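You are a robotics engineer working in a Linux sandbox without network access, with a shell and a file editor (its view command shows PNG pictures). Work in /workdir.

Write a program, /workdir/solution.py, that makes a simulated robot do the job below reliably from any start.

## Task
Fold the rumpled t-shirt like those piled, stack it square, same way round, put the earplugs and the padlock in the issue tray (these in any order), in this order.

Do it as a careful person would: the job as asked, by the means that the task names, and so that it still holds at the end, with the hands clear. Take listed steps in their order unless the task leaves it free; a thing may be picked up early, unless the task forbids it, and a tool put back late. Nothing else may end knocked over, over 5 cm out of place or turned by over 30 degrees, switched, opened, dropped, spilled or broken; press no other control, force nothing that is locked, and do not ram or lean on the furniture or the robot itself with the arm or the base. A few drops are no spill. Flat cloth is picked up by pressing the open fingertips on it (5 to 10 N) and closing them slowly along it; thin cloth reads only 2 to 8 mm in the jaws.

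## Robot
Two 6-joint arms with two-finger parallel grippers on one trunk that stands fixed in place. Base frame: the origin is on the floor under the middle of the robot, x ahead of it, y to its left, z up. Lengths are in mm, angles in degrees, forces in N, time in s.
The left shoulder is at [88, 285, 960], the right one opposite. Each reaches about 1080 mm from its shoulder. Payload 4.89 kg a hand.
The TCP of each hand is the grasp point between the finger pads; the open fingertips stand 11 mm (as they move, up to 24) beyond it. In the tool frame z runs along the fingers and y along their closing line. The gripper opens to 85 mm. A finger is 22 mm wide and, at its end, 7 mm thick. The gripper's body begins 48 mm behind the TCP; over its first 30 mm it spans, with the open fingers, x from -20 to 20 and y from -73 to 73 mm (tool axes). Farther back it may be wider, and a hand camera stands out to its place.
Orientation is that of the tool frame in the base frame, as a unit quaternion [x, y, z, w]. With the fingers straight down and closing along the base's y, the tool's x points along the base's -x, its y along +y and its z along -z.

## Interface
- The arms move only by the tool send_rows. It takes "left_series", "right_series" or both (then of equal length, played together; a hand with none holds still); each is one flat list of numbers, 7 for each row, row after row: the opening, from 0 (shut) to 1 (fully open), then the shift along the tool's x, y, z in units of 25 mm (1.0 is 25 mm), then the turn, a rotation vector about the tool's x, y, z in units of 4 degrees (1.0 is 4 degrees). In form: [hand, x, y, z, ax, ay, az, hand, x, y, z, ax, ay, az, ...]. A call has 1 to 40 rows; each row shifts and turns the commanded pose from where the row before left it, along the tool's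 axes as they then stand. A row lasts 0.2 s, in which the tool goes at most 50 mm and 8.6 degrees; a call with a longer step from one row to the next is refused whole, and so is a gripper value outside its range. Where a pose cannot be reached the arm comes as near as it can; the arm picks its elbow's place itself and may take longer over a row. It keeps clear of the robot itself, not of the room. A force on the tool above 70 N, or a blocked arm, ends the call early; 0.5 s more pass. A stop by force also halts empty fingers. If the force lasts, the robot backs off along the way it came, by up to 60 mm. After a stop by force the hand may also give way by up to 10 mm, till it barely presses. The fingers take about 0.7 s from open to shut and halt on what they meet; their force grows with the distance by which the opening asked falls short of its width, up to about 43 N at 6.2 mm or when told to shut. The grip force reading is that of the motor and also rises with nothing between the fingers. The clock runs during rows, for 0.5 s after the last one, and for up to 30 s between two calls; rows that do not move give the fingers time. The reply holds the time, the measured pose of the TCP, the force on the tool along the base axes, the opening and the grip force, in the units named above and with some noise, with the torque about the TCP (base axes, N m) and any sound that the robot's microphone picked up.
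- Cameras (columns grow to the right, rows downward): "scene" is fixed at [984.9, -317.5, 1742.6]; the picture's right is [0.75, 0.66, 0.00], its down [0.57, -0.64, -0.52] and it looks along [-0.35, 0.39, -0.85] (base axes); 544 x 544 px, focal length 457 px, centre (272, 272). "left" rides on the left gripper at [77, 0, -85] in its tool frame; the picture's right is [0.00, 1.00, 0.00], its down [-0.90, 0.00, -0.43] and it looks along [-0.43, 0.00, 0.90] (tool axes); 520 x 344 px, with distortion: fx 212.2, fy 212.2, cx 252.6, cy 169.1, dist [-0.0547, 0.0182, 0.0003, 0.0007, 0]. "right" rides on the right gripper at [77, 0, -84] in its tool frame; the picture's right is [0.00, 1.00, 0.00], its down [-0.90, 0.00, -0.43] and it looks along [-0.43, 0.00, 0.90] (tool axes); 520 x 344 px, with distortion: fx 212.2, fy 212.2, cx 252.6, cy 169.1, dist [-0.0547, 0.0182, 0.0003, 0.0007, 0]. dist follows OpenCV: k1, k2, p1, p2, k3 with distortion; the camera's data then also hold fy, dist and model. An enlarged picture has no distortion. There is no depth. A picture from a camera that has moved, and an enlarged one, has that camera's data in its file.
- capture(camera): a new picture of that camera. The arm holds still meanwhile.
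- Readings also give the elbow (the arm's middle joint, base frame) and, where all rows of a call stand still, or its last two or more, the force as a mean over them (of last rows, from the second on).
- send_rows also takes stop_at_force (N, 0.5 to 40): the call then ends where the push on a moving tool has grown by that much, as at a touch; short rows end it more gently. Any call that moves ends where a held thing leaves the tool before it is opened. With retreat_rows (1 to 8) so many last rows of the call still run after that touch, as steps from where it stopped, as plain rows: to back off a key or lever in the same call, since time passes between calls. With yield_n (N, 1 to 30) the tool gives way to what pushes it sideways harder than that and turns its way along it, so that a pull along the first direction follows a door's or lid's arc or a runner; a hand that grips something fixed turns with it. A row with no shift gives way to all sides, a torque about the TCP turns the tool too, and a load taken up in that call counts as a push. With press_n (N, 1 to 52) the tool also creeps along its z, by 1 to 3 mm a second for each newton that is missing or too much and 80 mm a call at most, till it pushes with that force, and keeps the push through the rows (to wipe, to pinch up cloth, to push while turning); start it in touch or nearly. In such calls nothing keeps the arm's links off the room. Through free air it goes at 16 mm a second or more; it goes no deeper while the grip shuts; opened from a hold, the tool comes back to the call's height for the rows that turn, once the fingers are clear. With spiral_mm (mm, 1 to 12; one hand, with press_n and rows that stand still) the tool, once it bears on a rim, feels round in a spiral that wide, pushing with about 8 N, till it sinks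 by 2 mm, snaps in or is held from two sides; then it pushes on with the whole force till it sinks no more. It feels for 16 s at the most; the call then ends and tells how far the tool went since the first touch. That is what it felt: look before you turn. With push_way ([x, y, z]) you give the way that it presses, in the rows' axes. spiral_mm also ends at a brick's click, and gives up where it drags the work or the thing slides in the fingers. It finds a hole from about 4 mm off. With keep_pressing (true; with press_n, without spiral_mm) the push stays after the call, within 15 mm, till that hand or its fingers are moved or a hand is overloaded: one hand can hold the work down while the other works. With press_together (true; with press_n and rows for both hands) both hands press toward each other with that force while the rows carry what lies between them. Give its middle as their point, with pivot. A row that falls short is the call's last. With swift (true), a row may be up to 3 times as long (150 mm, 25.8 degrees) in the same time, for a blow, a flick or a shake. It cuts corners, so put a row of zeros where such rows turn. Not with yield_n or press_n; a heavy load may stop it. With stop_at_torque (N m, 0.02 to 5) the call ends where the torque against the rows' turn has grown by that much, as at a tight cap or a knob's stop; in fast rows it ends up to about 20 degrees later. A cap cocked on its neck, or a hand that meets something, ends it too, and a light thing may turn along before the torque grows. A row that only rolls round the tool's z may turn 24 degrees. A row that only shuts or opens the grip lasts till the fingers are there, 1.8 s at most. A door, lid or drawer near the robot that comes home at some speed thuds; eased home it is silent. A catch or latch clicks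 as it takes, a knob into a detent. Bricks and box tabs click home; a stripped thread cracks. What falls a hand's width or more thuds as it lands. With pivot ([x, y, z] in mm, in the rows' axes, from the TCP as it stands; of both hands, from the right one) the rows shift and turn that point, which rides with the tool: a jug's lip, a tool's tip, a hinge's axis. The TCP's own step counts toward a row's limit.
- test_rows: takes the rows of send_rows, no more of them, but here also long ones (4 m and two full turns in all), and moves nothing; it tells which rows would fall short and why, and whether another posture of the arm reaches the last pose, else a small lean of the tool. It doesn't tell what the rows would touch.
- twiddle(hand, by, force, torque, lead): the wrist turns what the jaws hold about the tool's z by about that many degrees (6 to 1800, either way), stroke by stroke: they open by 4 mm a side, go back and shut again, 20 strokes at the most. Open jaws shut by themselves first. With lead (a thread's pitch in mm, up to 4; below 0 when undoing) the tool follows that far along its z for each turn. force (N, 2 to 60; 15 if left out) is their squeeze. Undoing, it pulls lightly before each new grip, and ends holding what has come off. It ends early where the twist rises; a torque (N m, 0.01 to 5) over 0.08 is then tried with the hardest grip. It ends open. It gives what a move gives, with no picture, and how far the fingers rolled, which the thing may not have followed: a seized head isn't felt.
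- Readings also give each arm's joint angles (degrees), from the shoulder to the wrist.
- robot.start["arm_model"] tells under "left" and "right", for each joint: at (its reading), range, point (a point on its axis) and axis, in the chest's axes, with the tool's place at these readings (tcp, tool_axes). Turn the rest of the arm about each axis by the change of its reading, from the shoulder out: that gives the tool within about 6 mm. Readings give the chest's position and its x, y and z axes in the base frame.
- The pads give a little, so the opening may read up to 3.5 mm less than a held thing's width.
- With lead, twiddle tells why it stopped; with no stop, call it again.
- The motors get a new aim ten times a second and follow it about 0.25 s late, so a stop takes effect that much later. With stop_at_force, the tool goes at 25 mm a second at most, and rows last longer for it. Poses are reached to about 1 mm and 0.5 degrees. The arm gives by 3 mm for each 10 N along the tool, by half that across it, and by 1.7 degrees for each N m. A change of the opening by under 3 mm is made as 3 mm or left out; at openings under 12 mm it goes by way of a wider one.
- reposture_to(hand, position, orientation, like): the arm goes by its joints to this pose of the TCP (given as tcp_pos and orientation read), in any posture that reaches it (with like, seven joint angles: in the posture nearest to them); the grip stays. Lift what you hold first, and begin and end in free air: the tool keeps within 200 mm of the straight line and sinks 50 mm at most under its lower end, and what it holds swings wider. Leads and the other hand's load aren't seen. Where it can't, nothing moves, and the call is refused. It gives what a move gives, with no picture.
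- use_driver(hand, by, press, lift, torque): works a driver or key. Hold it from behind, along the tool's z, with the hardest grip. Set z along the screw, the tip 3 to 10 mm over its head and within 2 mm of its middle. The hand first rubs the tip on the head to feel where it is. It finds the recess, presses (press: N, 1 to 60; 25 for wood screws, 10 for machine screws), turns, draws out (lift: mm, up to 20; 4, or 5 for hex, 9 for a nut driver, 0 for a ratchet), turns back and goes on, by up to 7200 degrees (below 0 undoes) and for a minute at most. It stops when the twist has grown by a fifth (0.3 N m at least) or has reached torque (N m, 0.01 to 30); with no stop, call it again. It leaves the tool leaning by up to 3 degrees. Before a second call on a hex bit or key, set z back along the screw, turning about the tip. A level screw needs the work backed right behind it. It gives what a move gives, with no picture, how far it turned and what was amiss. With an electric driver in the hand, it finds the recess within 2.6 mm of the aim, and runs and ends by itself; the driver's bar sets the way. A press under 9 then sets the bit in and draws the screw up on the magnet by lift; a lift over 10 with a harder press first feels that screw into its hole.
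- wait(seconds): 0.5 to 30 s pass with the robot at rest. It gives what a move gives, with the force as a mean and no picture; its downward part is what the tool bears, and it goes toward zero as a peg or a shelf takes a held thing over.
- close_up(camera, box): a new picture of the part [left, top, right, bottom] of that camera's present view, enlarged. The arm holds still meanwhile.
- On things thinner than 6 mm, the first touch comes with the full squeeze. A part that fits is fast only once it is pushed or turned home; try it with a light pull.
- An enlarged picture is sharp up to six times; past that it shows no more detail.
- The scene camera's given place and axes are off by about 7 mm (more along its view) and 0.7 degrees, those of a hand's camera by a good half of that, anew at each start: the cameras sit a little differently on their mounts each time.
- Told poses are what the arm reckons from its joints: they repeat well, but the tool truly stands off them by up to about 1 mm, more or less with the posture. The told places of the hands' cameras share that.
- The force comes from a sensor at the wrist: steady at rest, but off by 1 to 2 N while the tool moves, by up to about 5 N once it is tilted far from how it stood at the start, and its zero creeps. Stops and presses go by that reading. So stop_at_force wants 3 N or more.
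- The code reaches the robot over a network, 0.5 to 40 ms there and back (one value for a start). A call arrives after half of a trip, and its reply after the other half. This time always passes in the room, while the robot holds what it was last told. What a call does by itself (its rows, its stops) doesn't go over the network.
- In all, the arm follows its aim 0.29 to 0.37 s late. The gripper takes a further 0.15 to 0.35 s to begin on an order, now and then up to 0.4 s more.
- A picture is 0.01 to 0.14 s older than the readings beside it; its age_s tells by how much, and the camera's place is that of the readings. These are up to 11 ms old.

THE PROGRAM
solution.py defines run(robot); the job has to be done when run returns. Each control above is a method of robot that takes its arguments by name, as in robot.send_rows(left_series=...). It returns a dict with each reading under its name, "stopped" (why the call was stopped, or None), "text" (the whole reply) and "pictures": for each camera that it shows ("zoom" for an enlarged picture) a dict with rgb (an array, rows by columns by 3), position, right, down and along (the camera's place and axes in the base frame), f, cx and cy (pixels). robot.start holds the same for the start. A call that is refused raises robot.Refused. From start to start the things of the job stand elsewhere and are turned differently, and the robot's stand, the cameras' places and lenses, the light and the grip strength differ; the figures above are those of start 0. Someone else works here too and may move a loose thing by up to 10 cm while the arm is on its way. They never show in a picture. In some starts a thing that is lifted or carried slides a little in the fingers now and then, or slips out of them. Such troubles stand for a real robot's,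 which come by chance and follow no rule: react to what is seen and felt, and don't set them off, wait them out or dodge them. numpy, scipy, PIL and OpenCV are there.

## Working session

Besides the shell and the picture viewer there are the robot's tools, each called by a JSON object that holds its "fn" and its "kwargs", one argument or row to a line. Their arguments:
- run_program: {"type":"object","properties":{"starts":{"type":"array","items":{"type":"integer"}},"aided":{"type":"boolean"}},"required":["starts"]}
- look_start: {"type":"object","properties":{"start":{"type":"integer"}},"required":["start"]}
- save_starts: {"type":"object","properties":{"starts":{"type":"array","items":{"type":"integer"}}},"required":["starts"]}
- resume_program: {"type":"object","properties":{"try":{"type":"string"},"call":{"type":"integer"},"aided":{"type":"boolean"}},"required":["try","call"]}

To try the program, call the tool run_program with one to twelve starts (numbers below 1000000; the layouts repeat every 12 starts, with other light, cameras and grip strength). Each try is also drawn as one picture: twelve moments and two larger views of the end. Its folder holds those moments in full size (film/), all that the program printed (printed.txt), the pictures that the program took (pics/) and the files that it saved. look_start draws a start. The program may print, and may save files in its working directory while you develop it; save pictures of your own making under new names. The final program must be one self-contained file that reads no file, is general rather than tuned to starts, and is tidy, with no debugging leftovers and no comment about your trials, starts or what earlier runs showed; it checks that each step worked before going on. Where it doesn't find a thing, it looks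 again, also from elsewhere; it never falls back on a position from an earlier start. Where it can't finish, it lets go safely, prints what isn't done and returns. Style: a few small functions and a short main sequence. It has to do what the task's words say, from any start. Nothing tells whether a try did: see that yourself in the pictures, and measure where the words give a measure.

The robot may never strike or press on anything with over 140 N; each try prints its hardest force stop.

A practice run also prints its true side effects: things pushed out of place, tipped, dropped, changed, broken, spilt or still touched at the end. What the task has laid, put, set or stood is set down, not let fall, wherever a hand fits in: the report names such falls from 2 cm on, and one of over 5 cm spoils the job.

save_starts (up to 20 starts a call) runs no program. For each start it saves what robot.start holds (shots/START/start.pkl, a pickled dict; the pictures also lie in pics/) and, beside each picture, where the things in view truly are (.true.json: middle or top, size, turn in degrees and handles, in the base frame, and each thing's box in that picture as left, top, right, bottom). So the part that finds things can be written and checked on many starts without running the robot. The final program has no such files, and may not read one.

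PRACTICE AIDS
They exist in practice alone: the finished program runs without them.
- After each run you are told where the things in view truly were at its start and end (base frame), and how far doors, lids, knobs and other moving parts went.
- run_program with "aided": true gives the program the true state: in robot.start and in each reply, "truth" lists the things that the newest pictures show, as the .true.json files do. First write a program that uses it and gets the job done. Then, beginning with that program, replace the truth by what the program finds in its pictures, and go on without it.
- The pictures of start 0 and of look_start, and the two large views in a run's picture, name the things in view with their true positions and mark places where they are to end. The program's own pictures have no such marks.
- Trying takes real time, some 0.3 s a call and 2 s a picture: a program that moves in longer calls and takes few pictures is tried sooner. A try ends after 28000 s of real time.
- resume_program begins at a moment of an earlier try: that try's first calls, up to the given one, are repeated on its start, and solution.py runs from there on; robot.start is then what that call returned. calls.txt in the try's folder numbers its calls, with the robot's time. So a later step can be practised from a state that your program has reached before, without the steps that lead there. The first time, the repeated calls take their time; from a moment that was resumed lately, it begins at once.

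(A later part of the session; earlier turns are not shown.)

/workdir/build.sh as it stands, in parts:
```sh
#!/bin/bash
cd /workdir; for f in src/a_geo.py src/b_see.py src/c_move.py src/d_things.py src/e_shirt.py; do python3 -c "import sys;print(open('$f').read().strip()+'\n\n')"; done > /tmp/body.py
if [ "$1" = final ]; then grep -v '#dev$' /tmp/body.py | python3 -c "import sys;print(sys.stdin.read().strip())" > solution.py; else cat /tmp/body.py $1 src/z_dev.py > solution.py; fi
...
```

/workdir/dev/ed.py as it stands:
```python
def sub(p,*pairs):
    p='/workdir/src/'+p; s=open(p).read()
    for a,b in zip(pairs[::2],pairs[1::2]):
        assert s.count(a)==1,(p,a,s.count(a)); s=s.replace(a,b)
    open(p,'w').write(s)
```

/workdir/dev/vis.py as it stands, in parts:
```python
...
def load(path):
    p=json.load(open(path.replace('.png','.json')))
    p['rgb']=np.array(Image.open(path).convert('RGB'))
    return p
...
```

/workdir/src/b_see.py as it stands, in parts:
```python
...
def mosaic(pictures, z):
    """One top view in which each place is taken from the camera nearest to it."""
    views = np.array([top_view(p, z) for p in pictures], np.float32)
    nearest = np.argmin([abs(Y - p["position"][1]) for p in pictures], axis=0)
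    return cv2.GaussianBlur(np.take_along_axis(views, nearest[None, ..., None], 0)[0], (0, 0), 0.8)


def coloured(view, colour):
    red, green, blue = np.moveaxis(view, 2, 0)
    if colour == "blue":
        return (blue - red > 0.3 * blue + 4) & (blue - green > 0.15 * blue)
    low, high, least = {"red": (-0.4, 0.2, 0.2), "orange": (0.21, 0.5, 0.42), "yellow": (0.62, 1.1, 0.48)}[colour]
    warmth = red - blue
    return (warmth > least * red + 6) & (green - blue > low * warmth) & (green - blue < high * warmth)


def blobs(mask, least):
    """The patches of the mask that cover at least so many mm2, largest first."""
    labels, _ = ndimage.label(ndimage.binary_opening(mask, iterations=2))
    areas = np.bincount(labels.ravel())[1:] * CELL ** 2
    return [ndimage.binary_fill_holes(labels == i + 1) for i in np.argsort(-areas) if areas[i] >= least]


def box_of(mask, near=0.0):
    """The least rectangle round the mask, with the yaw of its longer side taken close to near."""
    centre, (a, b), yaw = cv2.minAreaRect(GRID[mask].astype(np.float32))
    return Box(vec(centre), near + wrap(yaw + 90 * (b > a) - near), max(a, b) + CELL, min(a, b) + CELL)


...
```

```bash
cd /workdir; python3 - <<'E'
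import sys; sys.path.insert(0,'dev')
from ed import sub
sub('b_see.py','{"red": (-0.4, 0.2, 0.2), "orange": (0.21, 0.5, 0.42), "yellow": (0.62, 1.1, 0.48)}','{"red": (-0.4, 0.19, 0.16), "orange": (0.2, 0.52, 0.42), "yellow": (0.6, 1.15, 0.3)}')
E
cat > /tmp/c.py <<'E'
import sys; sys.path.insert(0,'/workdir/dev')
from vis import *
exec(open('/workdir/src/a_geo.py').read()); exec(open('/workdir/src/b_see.py').read())
import glob,os,re
from multiprocessing import Pool
F=[622,670,620,576,570,572,618,618,572,676,672,570];E=[-602,-754,-750,-648,-754,-542,-646,-594,-650,-650,-546,-756]
def ld(f):
    p=load(f)
    for k in ('position','right','down','along'): p[k]=np.array(p[k])
    return p
def one(d):
    out=[]; k=int(re.findall(r'\d+',d)[-1])%12
    top=(X>F[k]-10)&(X<1300)&(Y>E[k]-30)&(Y<E[k]+1430)
    fs=sorted([f for f in glob.glob(d+'/pics/*.png') if f.endswith(('left.png','right.png')) and '/000' not in f],key=lambda f:int(os.path.basename(f).split('_')[0]))
    prs=[(f,g) for f,g in zip(fs,fs[1:]) if f.endswith('left.png') and g.endswith('right.png')]
    for f,g in prs[::5]:
        ps=[ld(f),ld(g)]
        if min(p['position'][2] for p in ps)<1200: continue
        view=mosaic(ps,760)
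        for c in ('red','yellow'):
            bs=[(b,int(m.sum()*4)) for m in blobs(ndimage.binary_closing(coloured(view,c),iterations=2)&top,500) for b in [box_of(m)] if b.length<90 and b.width>17]
            out.append((os.path.basename(d),os.path.basename(g),c,[(np.round(b.centre).tolist(),round(b.length),round(b.width),a) for b,a in bs]))
    return out
ds=[d for d in glob.glob('/workdir/runs/0[012][0-9]_*') if os.path.basename(d)[:3] in ('009','014','018','020','023')]
with Pool(2) as P: rows=sum(P.map(one,ds),[])
print(len(rows))
for r in rows:
    if len(r[3])!=1: print(r)
for c in ('red','yellow'):
    print(c,np.percentile([r[3][0][1:] for r in rows if r[2]==c and r[3]],[0,2,50,98,100],axis=0))
E
time python3 /tmp/c.py
```

```text
656
('014_start38', '003_right.png', 'red', [([672.0, -522.0], 50, 46, 2096), ([918.0, -467.0], 30, 30, 632)])
('014_start38', '019_right.png', 'red', [([672.0, -522.0], 50, 46, 2076), ([917.0, -469.0], 37, 25, 672)])
('014_start38', '137_right.png', 'red', [([672.0, -522.0], 50, 46, 2100), ([918.0, -468.0], 36, 25, 656)])
('014_start38', '157_right.png', 'red', [([672.0, -521.0], 52, 46, 2172), ([904.0, -217.0], 36, 28, 740), ([763.0, 271.0], 32, 28, 520)])
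('014_start36', '003_right.png', 'red', [([694.0, -103.0], 51, 49, 2200), ([928.0, -339.0], 32, 24, 568)])
('014_start36', '019_right.png', 'red', [([694.0, -103.0], 51, 49, 2160), ([929.0, -339.0], 34, 26, 656)])
('014_start36', '072_right.png', 'red', [([668.0, -416.0], 46, 46, 1984), ([927.0, -339.0], 35, 24, 608)])
('014_start36', '167_right.png', 'red', [([668.0, -416.0], 46, 46, 2004), ([929.0, -455.0], 34, 22, 556)])
('014_start36', '231_right.png', 'red', [([668.0, -416.0], 46, 46, 1968), ([766.0, -102.0], 42, 34, 856)])
('014_start36', '280_right.png', 'red', [([668.0, -416.0], 46, 46, 1964), ([796.0, -204.0], 34, 22, 596)])
('014_start39', '003_right.png', 'red', [([640.0, -380.0], 46, 46, 1952), ([919.0, -379.0], 28, 27, 548)])
('014_start39', '020_right.png', 'red', [([640.0, -381.0], 48, 46, 1952), ([918.0, -379.0], 29, 23, 504)])
('014_start39', '073_right.png', 'red', [([617.0, -510.0], 46, 44, 1380), ([916.0, -380.0], 34, 22, 568)])
('014_start39', '126_right.png', 'red', [([617.0, -503.0], 44, 28, 672), ([905.0, -390.0], 31, 25, 560)])
('014_start39', '150_right.png', 'red', [([617.0, -511.0], 48, 44, 1988), ([907.0, -391.0], 28, 25, 516)])
('009_start13', '003_right.png', 'red', [([712.0, -468.0], 52, 51, 2268), ([939.0, -498.0], 32, 26, 588)])
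('018_start58', '003_right.png', 'red', [([767.0, -276.0], 55, 52, 2476), ([1063.0, -258.0], 30, 24, 552)])
('018_start58', '019_right.png', 'red', [([767.0, -276.0], 55, 51, 2448), ([1062.0, -257.0], 30, 24, 576)])
('018_start58', '068_right.png', 'red', [([714.0, -511.0], 50, 48, 2212), ([1063.0, -437.0], 32, 24, 592)])
('009_start18', '003_right.png', 'red', [([707.0, -415.0], 48, 48, 2052), ([972.0, -382.0], 34, 26, 612)])
('018_start55', '064_right.png', 'red', [([653.0, -503.0], 48, 48, 2104), ([905.0, -329.0], 32, 23, 528)])
('018_start55', '180_right.png', 'red', [([653.0, -502.0], 50, 48, 2160), ([910.0, -444.0], 29, 25, 504)])
('018_start49', '003_right.png', 'red', [([710.0, -467.0], 51, 49, 2132), ([937.0, -497.0], 32, 24, 560)])
('018_start49', '019_right.png', 'red', [([710.0, -468.0], 49, 48, 2076), ([936.0, -494.0], 34, 26, 664)])
('023_start82', '003_right.png', 'red', [([762.0, -271.0], 51, 49, 2152), ([1057.0, -250.0], 32, 22, 536)])
('023_start82', '069_right.png', 'red', [([711.0, -503.0], 52, 48, 2096), ([1061.0, -463.0], 29, 27, 588)])
('018_start48', '003_right.png', 'red', [([685.0, -108.0], 51, 50, 2220), ([915.0, -343.0], 32, 24, 600)])
('018_start48', '019_right.png', 'red', [([684.0, -108.0], 51, 51, 2204), ([914.0, -340.0], 30, 25, 520)])
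('018_start48', '072_right.png', 'red', [([653.0, -412.0], 50, 48, 2108), ([914.0, -343.0], 30, 23, 552)])
('018_start48', '180_right.png', 'red', [([653.0, -413.0], 48, 48, 2092), ([914.0, -464.0], 34, 22, 520)])
('020_start64', '180_right.png', 'red', [([610.0, -505.0], 56, 46, 2388), ([705.0, 259.0], 36, 32, 732)])
('020_start65', '003_right.png', 'red', [([622.0, -275.0], 48, 46, 1976), ([855.0, -271.0], 32, 25, 604)])
('020_start65', '215_right.png', 'red', [([617.0, -505.0], 52, 44, 2152), ([858.0, -177.0], 30, 24, 544)])
('023_start73', '003_right.png', 'red', [([712.0, -464.0], 48, 48, 2032), ([939.0, -492.0], 32, 23, 524)])
('023_start73', '019_right.png', 'red', [([712.0, -465.0], 49, 48, 2064), ([939.0, -494.0], 32, 22, 540)])
('023_start73', '072_right.png', 'red', [([723.0, -507.0], 48, 48, 2152), ([940.0, -494.0], 30, 22, 504)])
('023_start75', '134_right.png', 'red', [([610.0, -502.0], 54, 46, 2256), ([648.0, 160.0], 49, 30, 644)])
('023_start75', '219_right.png', 'red', [([610.0, -503.0], 52, 46, 2204), ([722.0, 180.0], 30, 30, 632)])
('014_start46', '003_right.png', 'red', [([767.0, -281.0], 52, 49, 2176), ([1070.0, -260.0], 30, 29, 568)])
('014_start46', '069_right.png', 'red', [([709.0, -517.0], 48, 48, 2104), ([1068.0, -423.0], 36, 21, 500)])
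('014_start46', '138_right.png', 'red', [([709.0, -520.0], 54, 48, 2412), ([834.0, 254.0], 44, 32, 896)])
('020_start68', '003_right.png', 'red', [([629.0, -372.0], 48, 46, 1964), ([885.0, -364.0], 36, 26, 704)])
('020_start68', '019_right.png', 'red', [([628.0, -373.0], 48, 46, 1988), ([886.0, -365.0], 34, 24, 652)])
('020_start68', '073_right.png', 'red', [([606.0, -509.0], 48, 46, 2076), ([886.0, -365.0], 34, 24, 596)])
('020_start68', '124_right.png', 'red', [([606.0, -508.0], 54, 46, 2288), ([645.0, 173.0], 39, 39, 948), ([885.0, -471.0], 32, 20, 504)])
('020_start68', '183_right.png', 'red', [([606.0, -510.0], 50, 46, 2092), ([887.0, -466.0], 32, 22, 560)])
('020_start68', '211_right.png', 'red', [([606.0, -508.0], 54, 46, 2324), ([697.0, 228.0], 52, 41, 1496), ([708.0, -188.0], 32, 25, 564)])
('018_start56', '003_right.png', 'red', [([632.0, -373.0], 46, 44, 1884), ([882.0, -365.0], 34, 24, 596)])
('018_start56', '019_right.png', 'red', [([632.0, -374.0], 46, 46, 1908), ([883.0, -365.0], 36, 24, 648)])
('018_start56', '072_right.png', 'red', [([616.0, -504.0], 46, 46, 1976), ([885.0, -365.0], 28, 24, 528)])
('018_start56', '183_right.png', 'red', [([616.0, -504.0], 46, 46, 1980), ([884.0, -436.0], 33, 22, 540)])
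('018_start56', '202_right.png', 'red', [([616.0, -503.0], 48, 46, 1984), ([855.0, -293.0], 32, 24, 592)])
('014_start45', '003_right.png', 'red', [([726.0, -430.0], 50, 49, 2148), ([965.0, -362.0], 38, 27, 724)])
('014_start45', '074_right.png', 'red', [([712.0, -512.0], 50, 50, 2216), ([968.0, -361.0], 30, 23, 548)])
('014_start45', '125_right.png', 'red', [([714.0, -509.0], 56, 50, 2440), ([739.0, 262.0], 41, 26, 648)])
('014_start45', '170_right.png', 'red', [([713.0, -512.0], 50, 48, 2212), ([961.0, -369.0], 30, 25, 504)])
('014_start45', '198_right.png', 'red', [([712.0, -512.0], 50, 50, 2208), ([961.0, -369.0], 31, 29, 620)])
('014_start45', '226_right.png', 'red', [([743.0, 8.0], 62, 48, 2508), ([961.0, -370.0], 29, 25, 504)])
('018_start52', '003_right.png', 'red', [([633.0, -518.0], 50, 47, 2108), ([882.0, -499.0], 35, 26, 596)])
('018_start52', '073_right.png', 'red', [([606.0, -508.0], 50, 46, 2076), ([880.0, -500.0], 32, 23, 584)])
('018_start51', '003_right.png', 'red', [([639.0, -370.0], 48, 46, 2028), ([915.0, -371.0], 30, 24, 520)])
('018_start51', '216_right.png', 'red', [([614.0, -499.0], 48, 46, 1920), ([699.0, -251.0], 32, 24, 564)])
('023_start77', '003_right.png', 'red', [([617.0, -278.0], 48, 46, 2060), ([850.0, -276.0], 34, 26, 664)])
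('023_start77', '019_right.png', 'red', [([617.0, -278.0], 48, 46, 2088), ([851.0, -275.0], 32, 28, 708)])
('023_start77', '073_right.png', 'red', [([604.0, -519.0], 48, 46, 2088), ([851.0, -276.0], 36, 26, 704)])
('023_start77', '186_right.png', 'red', [([605.0, -518.0], 50, 48, 2136), ([853.0, -448.0], 32, 26, 592)])
('023_start77', '208_right.png', 'red', [([604.0, -519.0], 52, 46, 2232), ([849.0, -190.0], 32, 26, 652)])
('023_start72', '019_right.png', 'red', [([694.0, -106.0], 52, 52, 2252), ([926.0, -342.0], 34, 25, 660)])
('023_start72', '073_right.png', 'red', [([670.0, -418.0], 46, 46, 1976), ([924.0, -343.0], 34, 24, 636)])
('023_start72', '126_right.png', 'red', [([670.0, -417.0], 48, 46, 2000), ([707.0, 165.0], 42, 34, 844)])
('023_start72', '180_right.png', 'red', [([670.0, -418.0], 46, 46, 1992), ([928.0, -494.0], 34, 22, 528)])
('023_start72', '208_right.png', 'red', [([670.0, -426.0], 46, 46, 1964), ([757.0, -224.0], 35, 23, 588)])
('020_start60', '003_right.png', 'red', [([688.0, -107.0], 53, 51, 2292), ([920.0, -344.0], 32, 25, 576)])
('020_start60', '019_right.png', 'red', [([688.0, -107.0], 53, 51, 2260), ([920.0, -342.0], 32, 26, 612)])
('020_start60', '076_right.png', 'red', [([661.0, -413.0], 48, 48, 2120), ([918.0, -342.0], 34, 24, 600)])
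('014_start47', '019_right.png', 'red', [([625.0, -494.0], 49, 49, 2092), ([895.0, -499.0], 31, 23, 500)])
('009_start19', '003_right.png', 'red', [([681.0, -333.0], 49, 48, 2052), ([906.0, -329.0], 38, 28, 776)])
('014_start41', '003_right.png', 'red', [([616.0, -283.0], 48, 46, 1960), ([846.0, -276.0], 34, 26, 708)])
('014_start41', '019_right.png', 'red', [([617.0, -281.0], 47, 47, 1896), ([847.0, -276.0], 30, 30, 644)])
('014_start41', '080_right.png', 'red', [([606.0, -508.0], 46, 46, 1980), ([848.0, -275.0], 35, 26, 652)])
('014_start41', '185_right.png', 'red', [([606.0, -509.0], 48, 46, 2008), ([847.0, -425.0], 32, 24, 568)])
('023_start80', '123_right.png', 'red', [([610.0, -506.0], 54, 46, 2320), ([658.0, 161.0], 41, 24, 524)])
('009_start15', '003_right.png', 'red', [([643.0, -375.0], 48, 44, 1900), ([918.0, -374.0], 34, 26, 636)])
('023_start76', '170_right.png', 'red', [([635.0, -510.0], 48, 47, 1968), ([884.0, -487.0], 26, 25, 512)])
('023_start74', '003_right.png', 'red', [([669.0, -519.0], 52, 48, 2196), ([917.0, -465.0], 32, 25, 548)])
('023_start74', '019_right.png', 'red', [([669.0, -518.0], 50, 48, 2168), ([916.0, -465.0], 30, 24, 516)])
('023_start74', '058_right.png', 'red', [([669.0, -519.0], 48, 48, 2124), ([917.0, -461.0], 32, 28, 656)])
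('023_start74', '173_right.png', 'red', [([669.0, -519.0], 52, 48, 2224), ([916.0, -491.0], 30, 24, 568)])
('023_start74', '211_right.png', 'red', [([668.0, -519.0], 56, 50, 2404), ([757.0, -191.0], 38, 20, 552)])
('023_start74', '254_right.png', 'red', [([640.0, -578.0], 54, 48, 2232), ([918.0, -459.0], 34, 23, 600)])
('023_start74', '281_right.png', 'red', [([641.0, -578.0], 55, 48, 2284), ([917.0, -461.0], 34, 23, 560)])
('023_start74', '310_right.png', 'red', [([684.0, 22.0], 46, 46, 1908), ([916.0, -460.0], 33, 23, 568)])
('018_start53', '003_right.png', 'red', [([623.0, -277.0], 48, 48, 2064), ([852.0, -274.0], 36, 29, 688)])
('018_start53', '019_right.png', 'red', [([623.0, -277.0], 48, 48, 2044), ([850.0, -271.0], 36, 28, 724)])
('018_start53', '072_right.png', 'red', [([618.0, -506.0], 50, 46, 2128), ([851.0, -270.0], 37, 26, 704)])
('018_start53', '122_right.png', 'red', [([619.0, -502.0], 54, 48, 2440), ([655.0, 275.0], 52, 32, 1028), ([855.0, -459.0], 36, 24, 704)])
('018_start53', '179_right.png', 'red', [([618.0, -509.0], 56, 46, 2208), ([852.0, -458.0], 38, 26, 748)])
('018_start53', '199_right.png', 'red', [([618.0, -505.0], 52, 46, 2140), ([853.0, -307.0], 33, 25, 624)])
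('014_start44', '003_right.png', 'red', [([642.0, -369.0], 47, 47, 1896), ([897.0, -362.0], 32, 26, 624)])
('014_start44', '019_right.png', 'red', [([642.0, -368.0], 46, 46, 1920), ([896.0, -361.0], 34, 24, 624)])
('014_start44', '072_right.png', 'red', [([635.0, -513.0], 48, 44, 1952), ([898.0, -362.0], 29, 25, 568)])
('014_start44', '169_right.png', 'red', [([636.0, -511.0], 48, 46, 1980), ([897.0, -421.0], 32, 24, 556)])
('009_start21', '003_right.png', 'red', [([728.0, -431.0], 49, 48, 2068), ([974.0, -364.0], 28, 27, 552)])
('023_start79', '003_right.png', 'red', [([688.0, -340.0], 50, 49, 2124), ([919.0, -335.0], 27, 25, 508)])
('023_start79', '019_right.png', 'red', [([688.0, -341.0], 50, 48, 2124), ([915.0, -340.0], 32, 27, 580)])
('020_start63', '003_right.png', 'red', [([634.0, -374.0], 46, 46, 1964), ([911.0, -374.0], 32, 22, 520)])
('020_start63', '072_right.png', 'red', [([612.0, -497.0], 48, 46, 2000), ([912.0, -374.0], 29, 24, 500)])
('020_start63', '220_right.png', 'red', [([616.0, -493.0], 52, 46, 2184), ([852.0, -168.0], 30, 22, 512)])
('020_start62', '019_right.png', 'red', [([671.0, -522.0], 50, 48, 2164), ([920.0, -469.0], 30, 24, 540)])
('020_start62', '058_right.png', 'red', [([671.0, -523.0], 48, 48, 2100), ([919.0, -464.0], 32, 26, 660)])
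('014_start42', '003_right.png', 'red', [([708.0, -415.0], 49, 49, 2060), ([969.0, -381.0], 32, 24, 564)])
('014_start42', '072_right.png', 'red', [([661.0, -507.0], 48, 48, 2048), ([969.0, -382.0], 32, 26, 576)])
('014_start42', '123_right.png', 'red', [([661.0, -507.0], 48, 48, 2032), ([965.0, -383.0], 28, 24, 508)])
('014_start42', '167_right.png', 'red', [([661.0, -507.0], 48, 48, 2072), ([962.0, -386.0], 34, 22, 584)])
('020_start67', '003_right.png', 'red', [([682.0, -343.0], 49, 48, 2068), ([911.0, -339.0], 32, 24, 580)])
('020_start67', '019_right.png', 'red', [([682.0, -343.0], 50, 48, 2076), ([910.0, -340.0], 34, 26, 656)])
('020_start67', '172_right.png', 'red', [([655.0, -512.0], 58, 48, 2484), ([755.0, 264.0], 30, 26, 600)])
('009_start14', '003_right.png', 'red', [([685.0, -516.0], 50, 48, 2108), ([929.0, -461.0], 32, 24, 528)])
('018_start54', '019_right.png', 'red', [([704.0, -415.0], 49, 49, 2096), ([967.0, -381.0], 32, 24, 540)])
('014_start37', '149_right.png', 'red', [([703.0, -503.0], 48, 48, 2180), ([822.0, 264.0], 36, 30, 728)])
('014_start37', '165_right.png', 'red', [([703.0, -503.0], 48, 48, 2112), ([931.0, -490.0], 29, 23, 504), ([824.0, 268.0], 36, 22, 500)])
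('014_start37', '211_right.png', 'red', [([703.0, -503.0], 48, 48, 2120), ([900.0, -198.0], 38, 27, 684)])
('014_start37', '256_right.png', 'red', [([703.0, -503.0], 48, 48, 2128), ([910.0, -260.0], 32, 25, 528)])
('023_start81', '003_right.png', 'red', [([727.0, -431.0], 48, 47, 1968), ([968.0, -367.0], 34, 24, 588)])
('023_start81', '019_right.png', 'red', [([727.0, -431.0], 48, 47, 1988), ([973.0, -366.0], 27, 26, 548)])
('023_start81', '077_right.png', 'red', [([718.0, -510.0], 46, 46, 1996), ([970.0, -366.0], 30, 25, 548)])
('023_start81', '128_right.png', 'red', [([718.0, -506.0], 54, 46, 2164), ([748.0, 177.0], 29, 29, 524)])
('023_start81', '187_right.png', 'red', [([720.0, -512.0], 46, 46, 1912), ([970.0, -477.0], 28, 27, 548)])
('020_start61', '072_right.png', 'red', [([707.0, -507.0], 48, 48, 2112), ([931.0, -498.0], 32, 22, 540)])
('009_start22', '003_right.png', 'red', [([763.0, -275.0], 51, 49, 2172), ([1061.0, -254.0], 32, 22, 524)])
('009_start22', '119_right.png', 'red', [([701.0, -493.0], 56, 48, 2476), ([754.0, -180.0], 30, 23, 520)])
('009_start22', '119_right.png', 'yellow', [])
red [[  38.     24.    672.  ]
 [  44.     41.08 1306.08]
 [  50.     46.   2092.  ]
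 [  56.     51.   2443.68]
 [  70.     52.   2508.  ]]
yellow [[  52.     35.   1800.  ]
 [  62.     44.   2584.32]
 [  68.     48.   3024.  ]
 [  78.96   52.   3586.88]
 [  90.     54.   3820.  ]]
real	0m26.046s
user	0m47.088s
sys	0m3.260s
```

```bash
cd /workdir; sed -n '/== (spread)/,/FAILED/p' runs/018_start57/log.txt | cut -c1-200; grep "end own" runs/018_start57/log.txt | cut -c1-250; echo; for k in 0 1 2 3 4 5 6 7 8 9 10 11; do for d in runs/0{09,14,18,20,23}_start*; do s=${d##*start}; [ $((s%12)) = $k ] && grep -ho "lifted own.*neck [^o]*" $d/log.txt | head -1 | sed "s/^/$k $s /" ; done; done | cut -c1-140; ls runs/023_start72; sed -n '/== (spread)/,/FAILED/p' runs/020_start60/log.txt | cut -c1-170
```

```text
#83 t=94.7 w=158 == (spread)
#86 t=97.2 w=162 heap (centre=([892., 117.]), yaw=73.4, length=0, width=0)
#88 t=103.3 w=202 touch | l [1019, 293, 774] F[0, 0, 2] w47.2 g0.0 | r [690, -199, 1256] F[0, 1, 0] w85.2 g0.0
#89 t=105.0 w=224 shut | l [1021, 296, 771] F[0, 0, 2] w0.0 g35.3 | r [690, -199, 1256] F[0, 0, 0] w85.2 g0.1
#89 t=105.0 w=224 FAILED spread: the left hand holds nothing | l [1021, 296, 771] F[0, 0, 2] w0.0 g35.3 | r [690, -199, 1256] F[0, 0, 0] w85.2 g0.1
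    end own [[816, 242, 743], [876, 39, 755], [863, 165, 741], [927, 338, 741]] neck [940, 176, 741] open 0.26 top 795.0 corners [[906, 364, 744], [806, -145, 753], [846, -166, 764], [1031, 306, 748]]

0 12 lifted own [[734, 272, 742], [881, 122, 758], [816, 223, 741], [991, 443, 890]] neck [932, 363, 796] 
0 36 lifted own [[729, 272, 742], [878, 124, 756], [812, 225, 741], [965, 450, 895]] neck [926, 362, 805] 
0 48 lifted own [[731, 274, 742], [880, 125, 757], [814, 225, 741], [991, 434, 883]] neck [913, 370, 802] 
0 60 lifted own [[732, 273, 742], [879, 123, 756], [816, 225, 741], [1015, 430, 885]] neck [928, 372, 788] 
0 72 lifted own [[732, 276, 742], [881, 126, 757], [815, 227, 741], [999, 436, 882]] neck [929, 372, 799] 
1 13 lifted own [[760, 148, 742], [884, -22, 756], [835, 88, 741], [1033, 295, 890]] neck [973, 210, 780] 
1 37 lifted own [[762, 146, 742], [882, -25, 756], [836, 85, 741], [1030, 283, 878]] neck [979, 202, 776] 
1 61 lifted own [[757, 149, 742], [886, -18, 757], [834, 91, 741], [1056, 271, 882]] neck [963, 220, 791] 
1 73 lifted own [[760, 146, 742], [886, -22, 757], [836, 86, 741], [1060, 282, 878]] neck [981, 202, 772] 
2 14 lifted own [[731, 164, 742], [839, -17, 757], [801, 97, 741], [1026, 269, 888]] neck [948, 217, 789] 
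2 38 lifted own [[730, 162, 742], [839, -18, 757], [800, 95, 741], [1024, 255, 886]] neck [948, 198, 803] 
2 50 lifted own [[730, 165, 742], [834, -18, 756], [800, 97, 741], [1034, 270, 902]] neck [922, 206, 786] 
2 74 lifted own [[735, 164, 742], [835, -22, 756], [802, 93, 741], [1038, 239, 882]] neck [936, 209, 796] 
3 15 lifted own [[667, 254, 742], [786, 81, 756], [740, 192, 741], [936, 400, 894]] neck [878, 315, 780] 
3 39 lifted own [[665, 257, 742], [789, 87, 757], [739, 196, 741], [934, 392, 888]] neck [870, 314, 801] 
3 51 lifted own [[667, 254, 742], [788, 82, 757], [742, 193, 741], [959, 384, 887]] neck [882, 311, 782] 
3 63 lifted own [[667, 258, 742], [790, 86, 757], [741, 195, 741], [952, 377, 884]] neck [872, 321, 799] 
3 75 lifted own [[666, 256, 742], [792, 87, 757], [740, 194, 741], [950, 377, 884]] neck [862, 322, 804] 
4 16 lifted own [[644, 106, 742], [798, -37, 757], [729, 62, 741], [879, 298, 893]] neck [827, 209, 795] 
4 40 lifted own [[639, 107, 742], [798, -30, 757], [725, 65, 741], [863, 294, 887]] neck [810, 214, 812] 
4 52 lifted own [[640, 106, 742], [799, -30, 757], [727, 65, 741], [891, 290, 885]] neck [812, 218, 794] 
4 64 lifted own [[640, 106, 742], [796, -34, 756], [724, 62, 741], [867, 293, 891]] neck [808, 211, 795] 
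4 76 lifted own [[642, 107, 742], [798, -33, 757], [727, 63, 741], [890, 290, 885]] neck [812, 211, 787] 
5 17 lifted own [[596, 320, 742], [748, 175, 757], [680, 273, 741], [832, 501, 890]] neck [778, 419, 801] 
5 41 lifted own [[594, 320, 742], [746, 177, 757], [677, 274, 741], [824, 509, 891]] neck [771, 417, 803] 
5 53 lifted own [[596, 321, 742], [743, 173, 756], [678, 274, 741], [851, 503, 890]] neck [770, 416, 780] 
5 65 lifted own [[593, 321, 742], [747, 179, 757], [678, 277, 741], [841, 499, 887]] neck [780, 423, 786] 
5 77 lifted own [[593, 319, 742], [744, 178, 757], [675, 273, 741], [821, 512, 898]] neck [766, 422, 806] 
6 18 lifted own [[729, 256, 742], [867, 98, 757], [809, 203, 741], [1002, 416, 893]] neck [935, 340, 787] 
6 42 lifted own [[730, 256, 742], [861, 94, 757], [805, 199, 741], [983, 416, 904]] neck [920, 332, 802] 
6 54 lifted own [[731, 255, 742], [863, 92, 757], [808, 198, 741], [1020, 410, 881]] neck [929, 328, 777] 
6 66 lifted own [[727, 256, 742], [865, 97, 756], [807, 202, 741], [1008, 405, 888]] neck [918, 339, 792] 
6 78 lifted own [[729, 255, 742], [864, 95, 757], [807, 200, 741], [999, 408, 889]] neck [919, 336, 789] 
7 19 lifted own [[655, 253, 742], [815, 117, 757], [741, 212, 741], [880, 457, 893]] neck [837, 364, 794] 
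7 43 lifted own [[652, 254, 742], [813, 121, 757], [738, 213, 741], [874, 457, 895]] neck [834, 360, 794] 
7 55 lifted own [[652, 255, 742], [811, 119, 756], [736, 213, 741], [870, 452, 898]] neck [822, 367, 808] 
7 67 lifted own [[650, 253, 742], [813, 121, 756], [737, 214, 741], [867, 452, 890]] neck [823, 367, 793] 
7 79 lifted own [[651, 253, 742], [816, 124, 757], [740, 216, 741], [895, 461, 893]] neck [827, 373, 800] 
8 20 lifted own [[603, 212, 742], [748, 61, 757], [686, 163, 741], [857, 383, 890]] neck [792, 307, 798] 
8 44 lifted own [[600, 214, 742], [746, 64, 756], [682, 166, 741], [838, 386, 888]] neck [787, 307, 800] 
8 56 lifted own [[606, 213, 742], [745, 56, 757], [686, 160, 741], [867, 391, 884]] neck [796, 293, 774] 
8 68 lifted own [[600, 215, 742], [748, 66, 757], [682, 167, 741], [851, 384, 892]] neck [773, 312, 802] 
8 80 lifted own [[604, 213, 742], [746, 58, 757], [685, 162, 741], [851, 386, 884]] neck [783, 298, 787] 
9 21 lifted own [[793, 256, 742], [899, 75, 756], [862, 189, 741], [1074, 385, 887]] neck [1011, 297, 774] 
9 45 lifted own [[795, 259, 742], [897, 75, 756], [862, 190, 741], [1062, 375, 892]] neck [985, 301, 785] 
9 81 lifted own [[794, 262, 742], [901, 80, 756], [864, 194, 741], [1097, 339, 888]] neck [995, 310, 801] 
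10 22 lifted own [[724, 333, 742], [877, 188, 757], [809, 287, 741], [974, 515, 890]] neck [910, 434, 807] 
10 46 lifted own [[723, 333, 742], [876, 189, 757], [809, 288, 741], [962, 518, 889]] neck [913, 434, 798] 
10 70 lifted own [[723, 332, 742], [871, 185, 756], [805, 285, 741], [954, 520, 901]] neck [891, 425, 796] 
10 82 lifted own [[722, 332, 742], [874, 187, 756], [806, 286, 741], [974, 518, 894]] neck [908, 431, 798] 
11 23 lifted own [[633, 101, 742], [798, -28, 757], [721, 64, 741], [854, 308, 896]] neck [809, 220, 800] 
11 47 lifted own [[630, 102, 742], [797, -24, 756], [718, 67, 741], [837, 316, 890]] neck [807, 222, 782] 
11 59 lifted own [[629, 101, 742], [793, -27, 756], [715, 63, 741], [838, 318, 900]] neck [793, 219, 797] 
11 71 lifted own [[628, 101, 742], [798, -21, 757], [716, 65, 741], [856, 306, 889]] neck [782, 223, 798] 
11 83 lifted own [[628, 102, 742], [794, -25, 756], [716, 65, 741], [847, 307, 888]] neck [786, 216, 787] 
calls.txt
film
film.png
log.txt
pics
printed.txt
solution.py
#89 t=107.1 w=160 == (spread)
#92 t=109.6 w=164 heap (centre=([857., 156.]), yaw=88.0, length=0, width=0)
#94 t=115.6 w=193 touch | l [935, 349, 765] F[0, -1, 2] w47.2 g0.4 | r [691, -201, 1256] F[0, -1, 1] w85.3 g0.1
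#95 t=117.5 w=230 shut | l [935, 349, 767] F[-1, -1, 7] w4.4 g35.7 | r [691, -201, 1257] F[0, -1, 1] w85.3 g0.1
#98 t=123.0 w=344 corner ([732. 262.] local [101. 129.])
    lifted own [[732, 273, 742], [879, 123, 756], [816, 225, 741], [1015, 430, 885]] neck [928, 372, 788] open 0.26 top 1000.0
#100 t=126.6 w=396 touch | l [984, 402, 996] F[0, -3, -2] w4.4 g35.3 | r [752, 251, 767] F[0, -1, 3] w38.4 g0.0
#101 t=128.6 w=430 shut | l [984, 402, 996] F[0, -3, -2] w4.4 g35.0 | r [753, 252, 768] F[-1, 0, 6] w1.3 g35.2
  stopped: stopped in row 22 (right hand): the held thing left the tool; the commanded pose is now the measured one
#103 t=134.7 w=556 FAILED spread: stopped in row 22 (right hand): the held thing left the tool; the commanded pose is now the measured one
```

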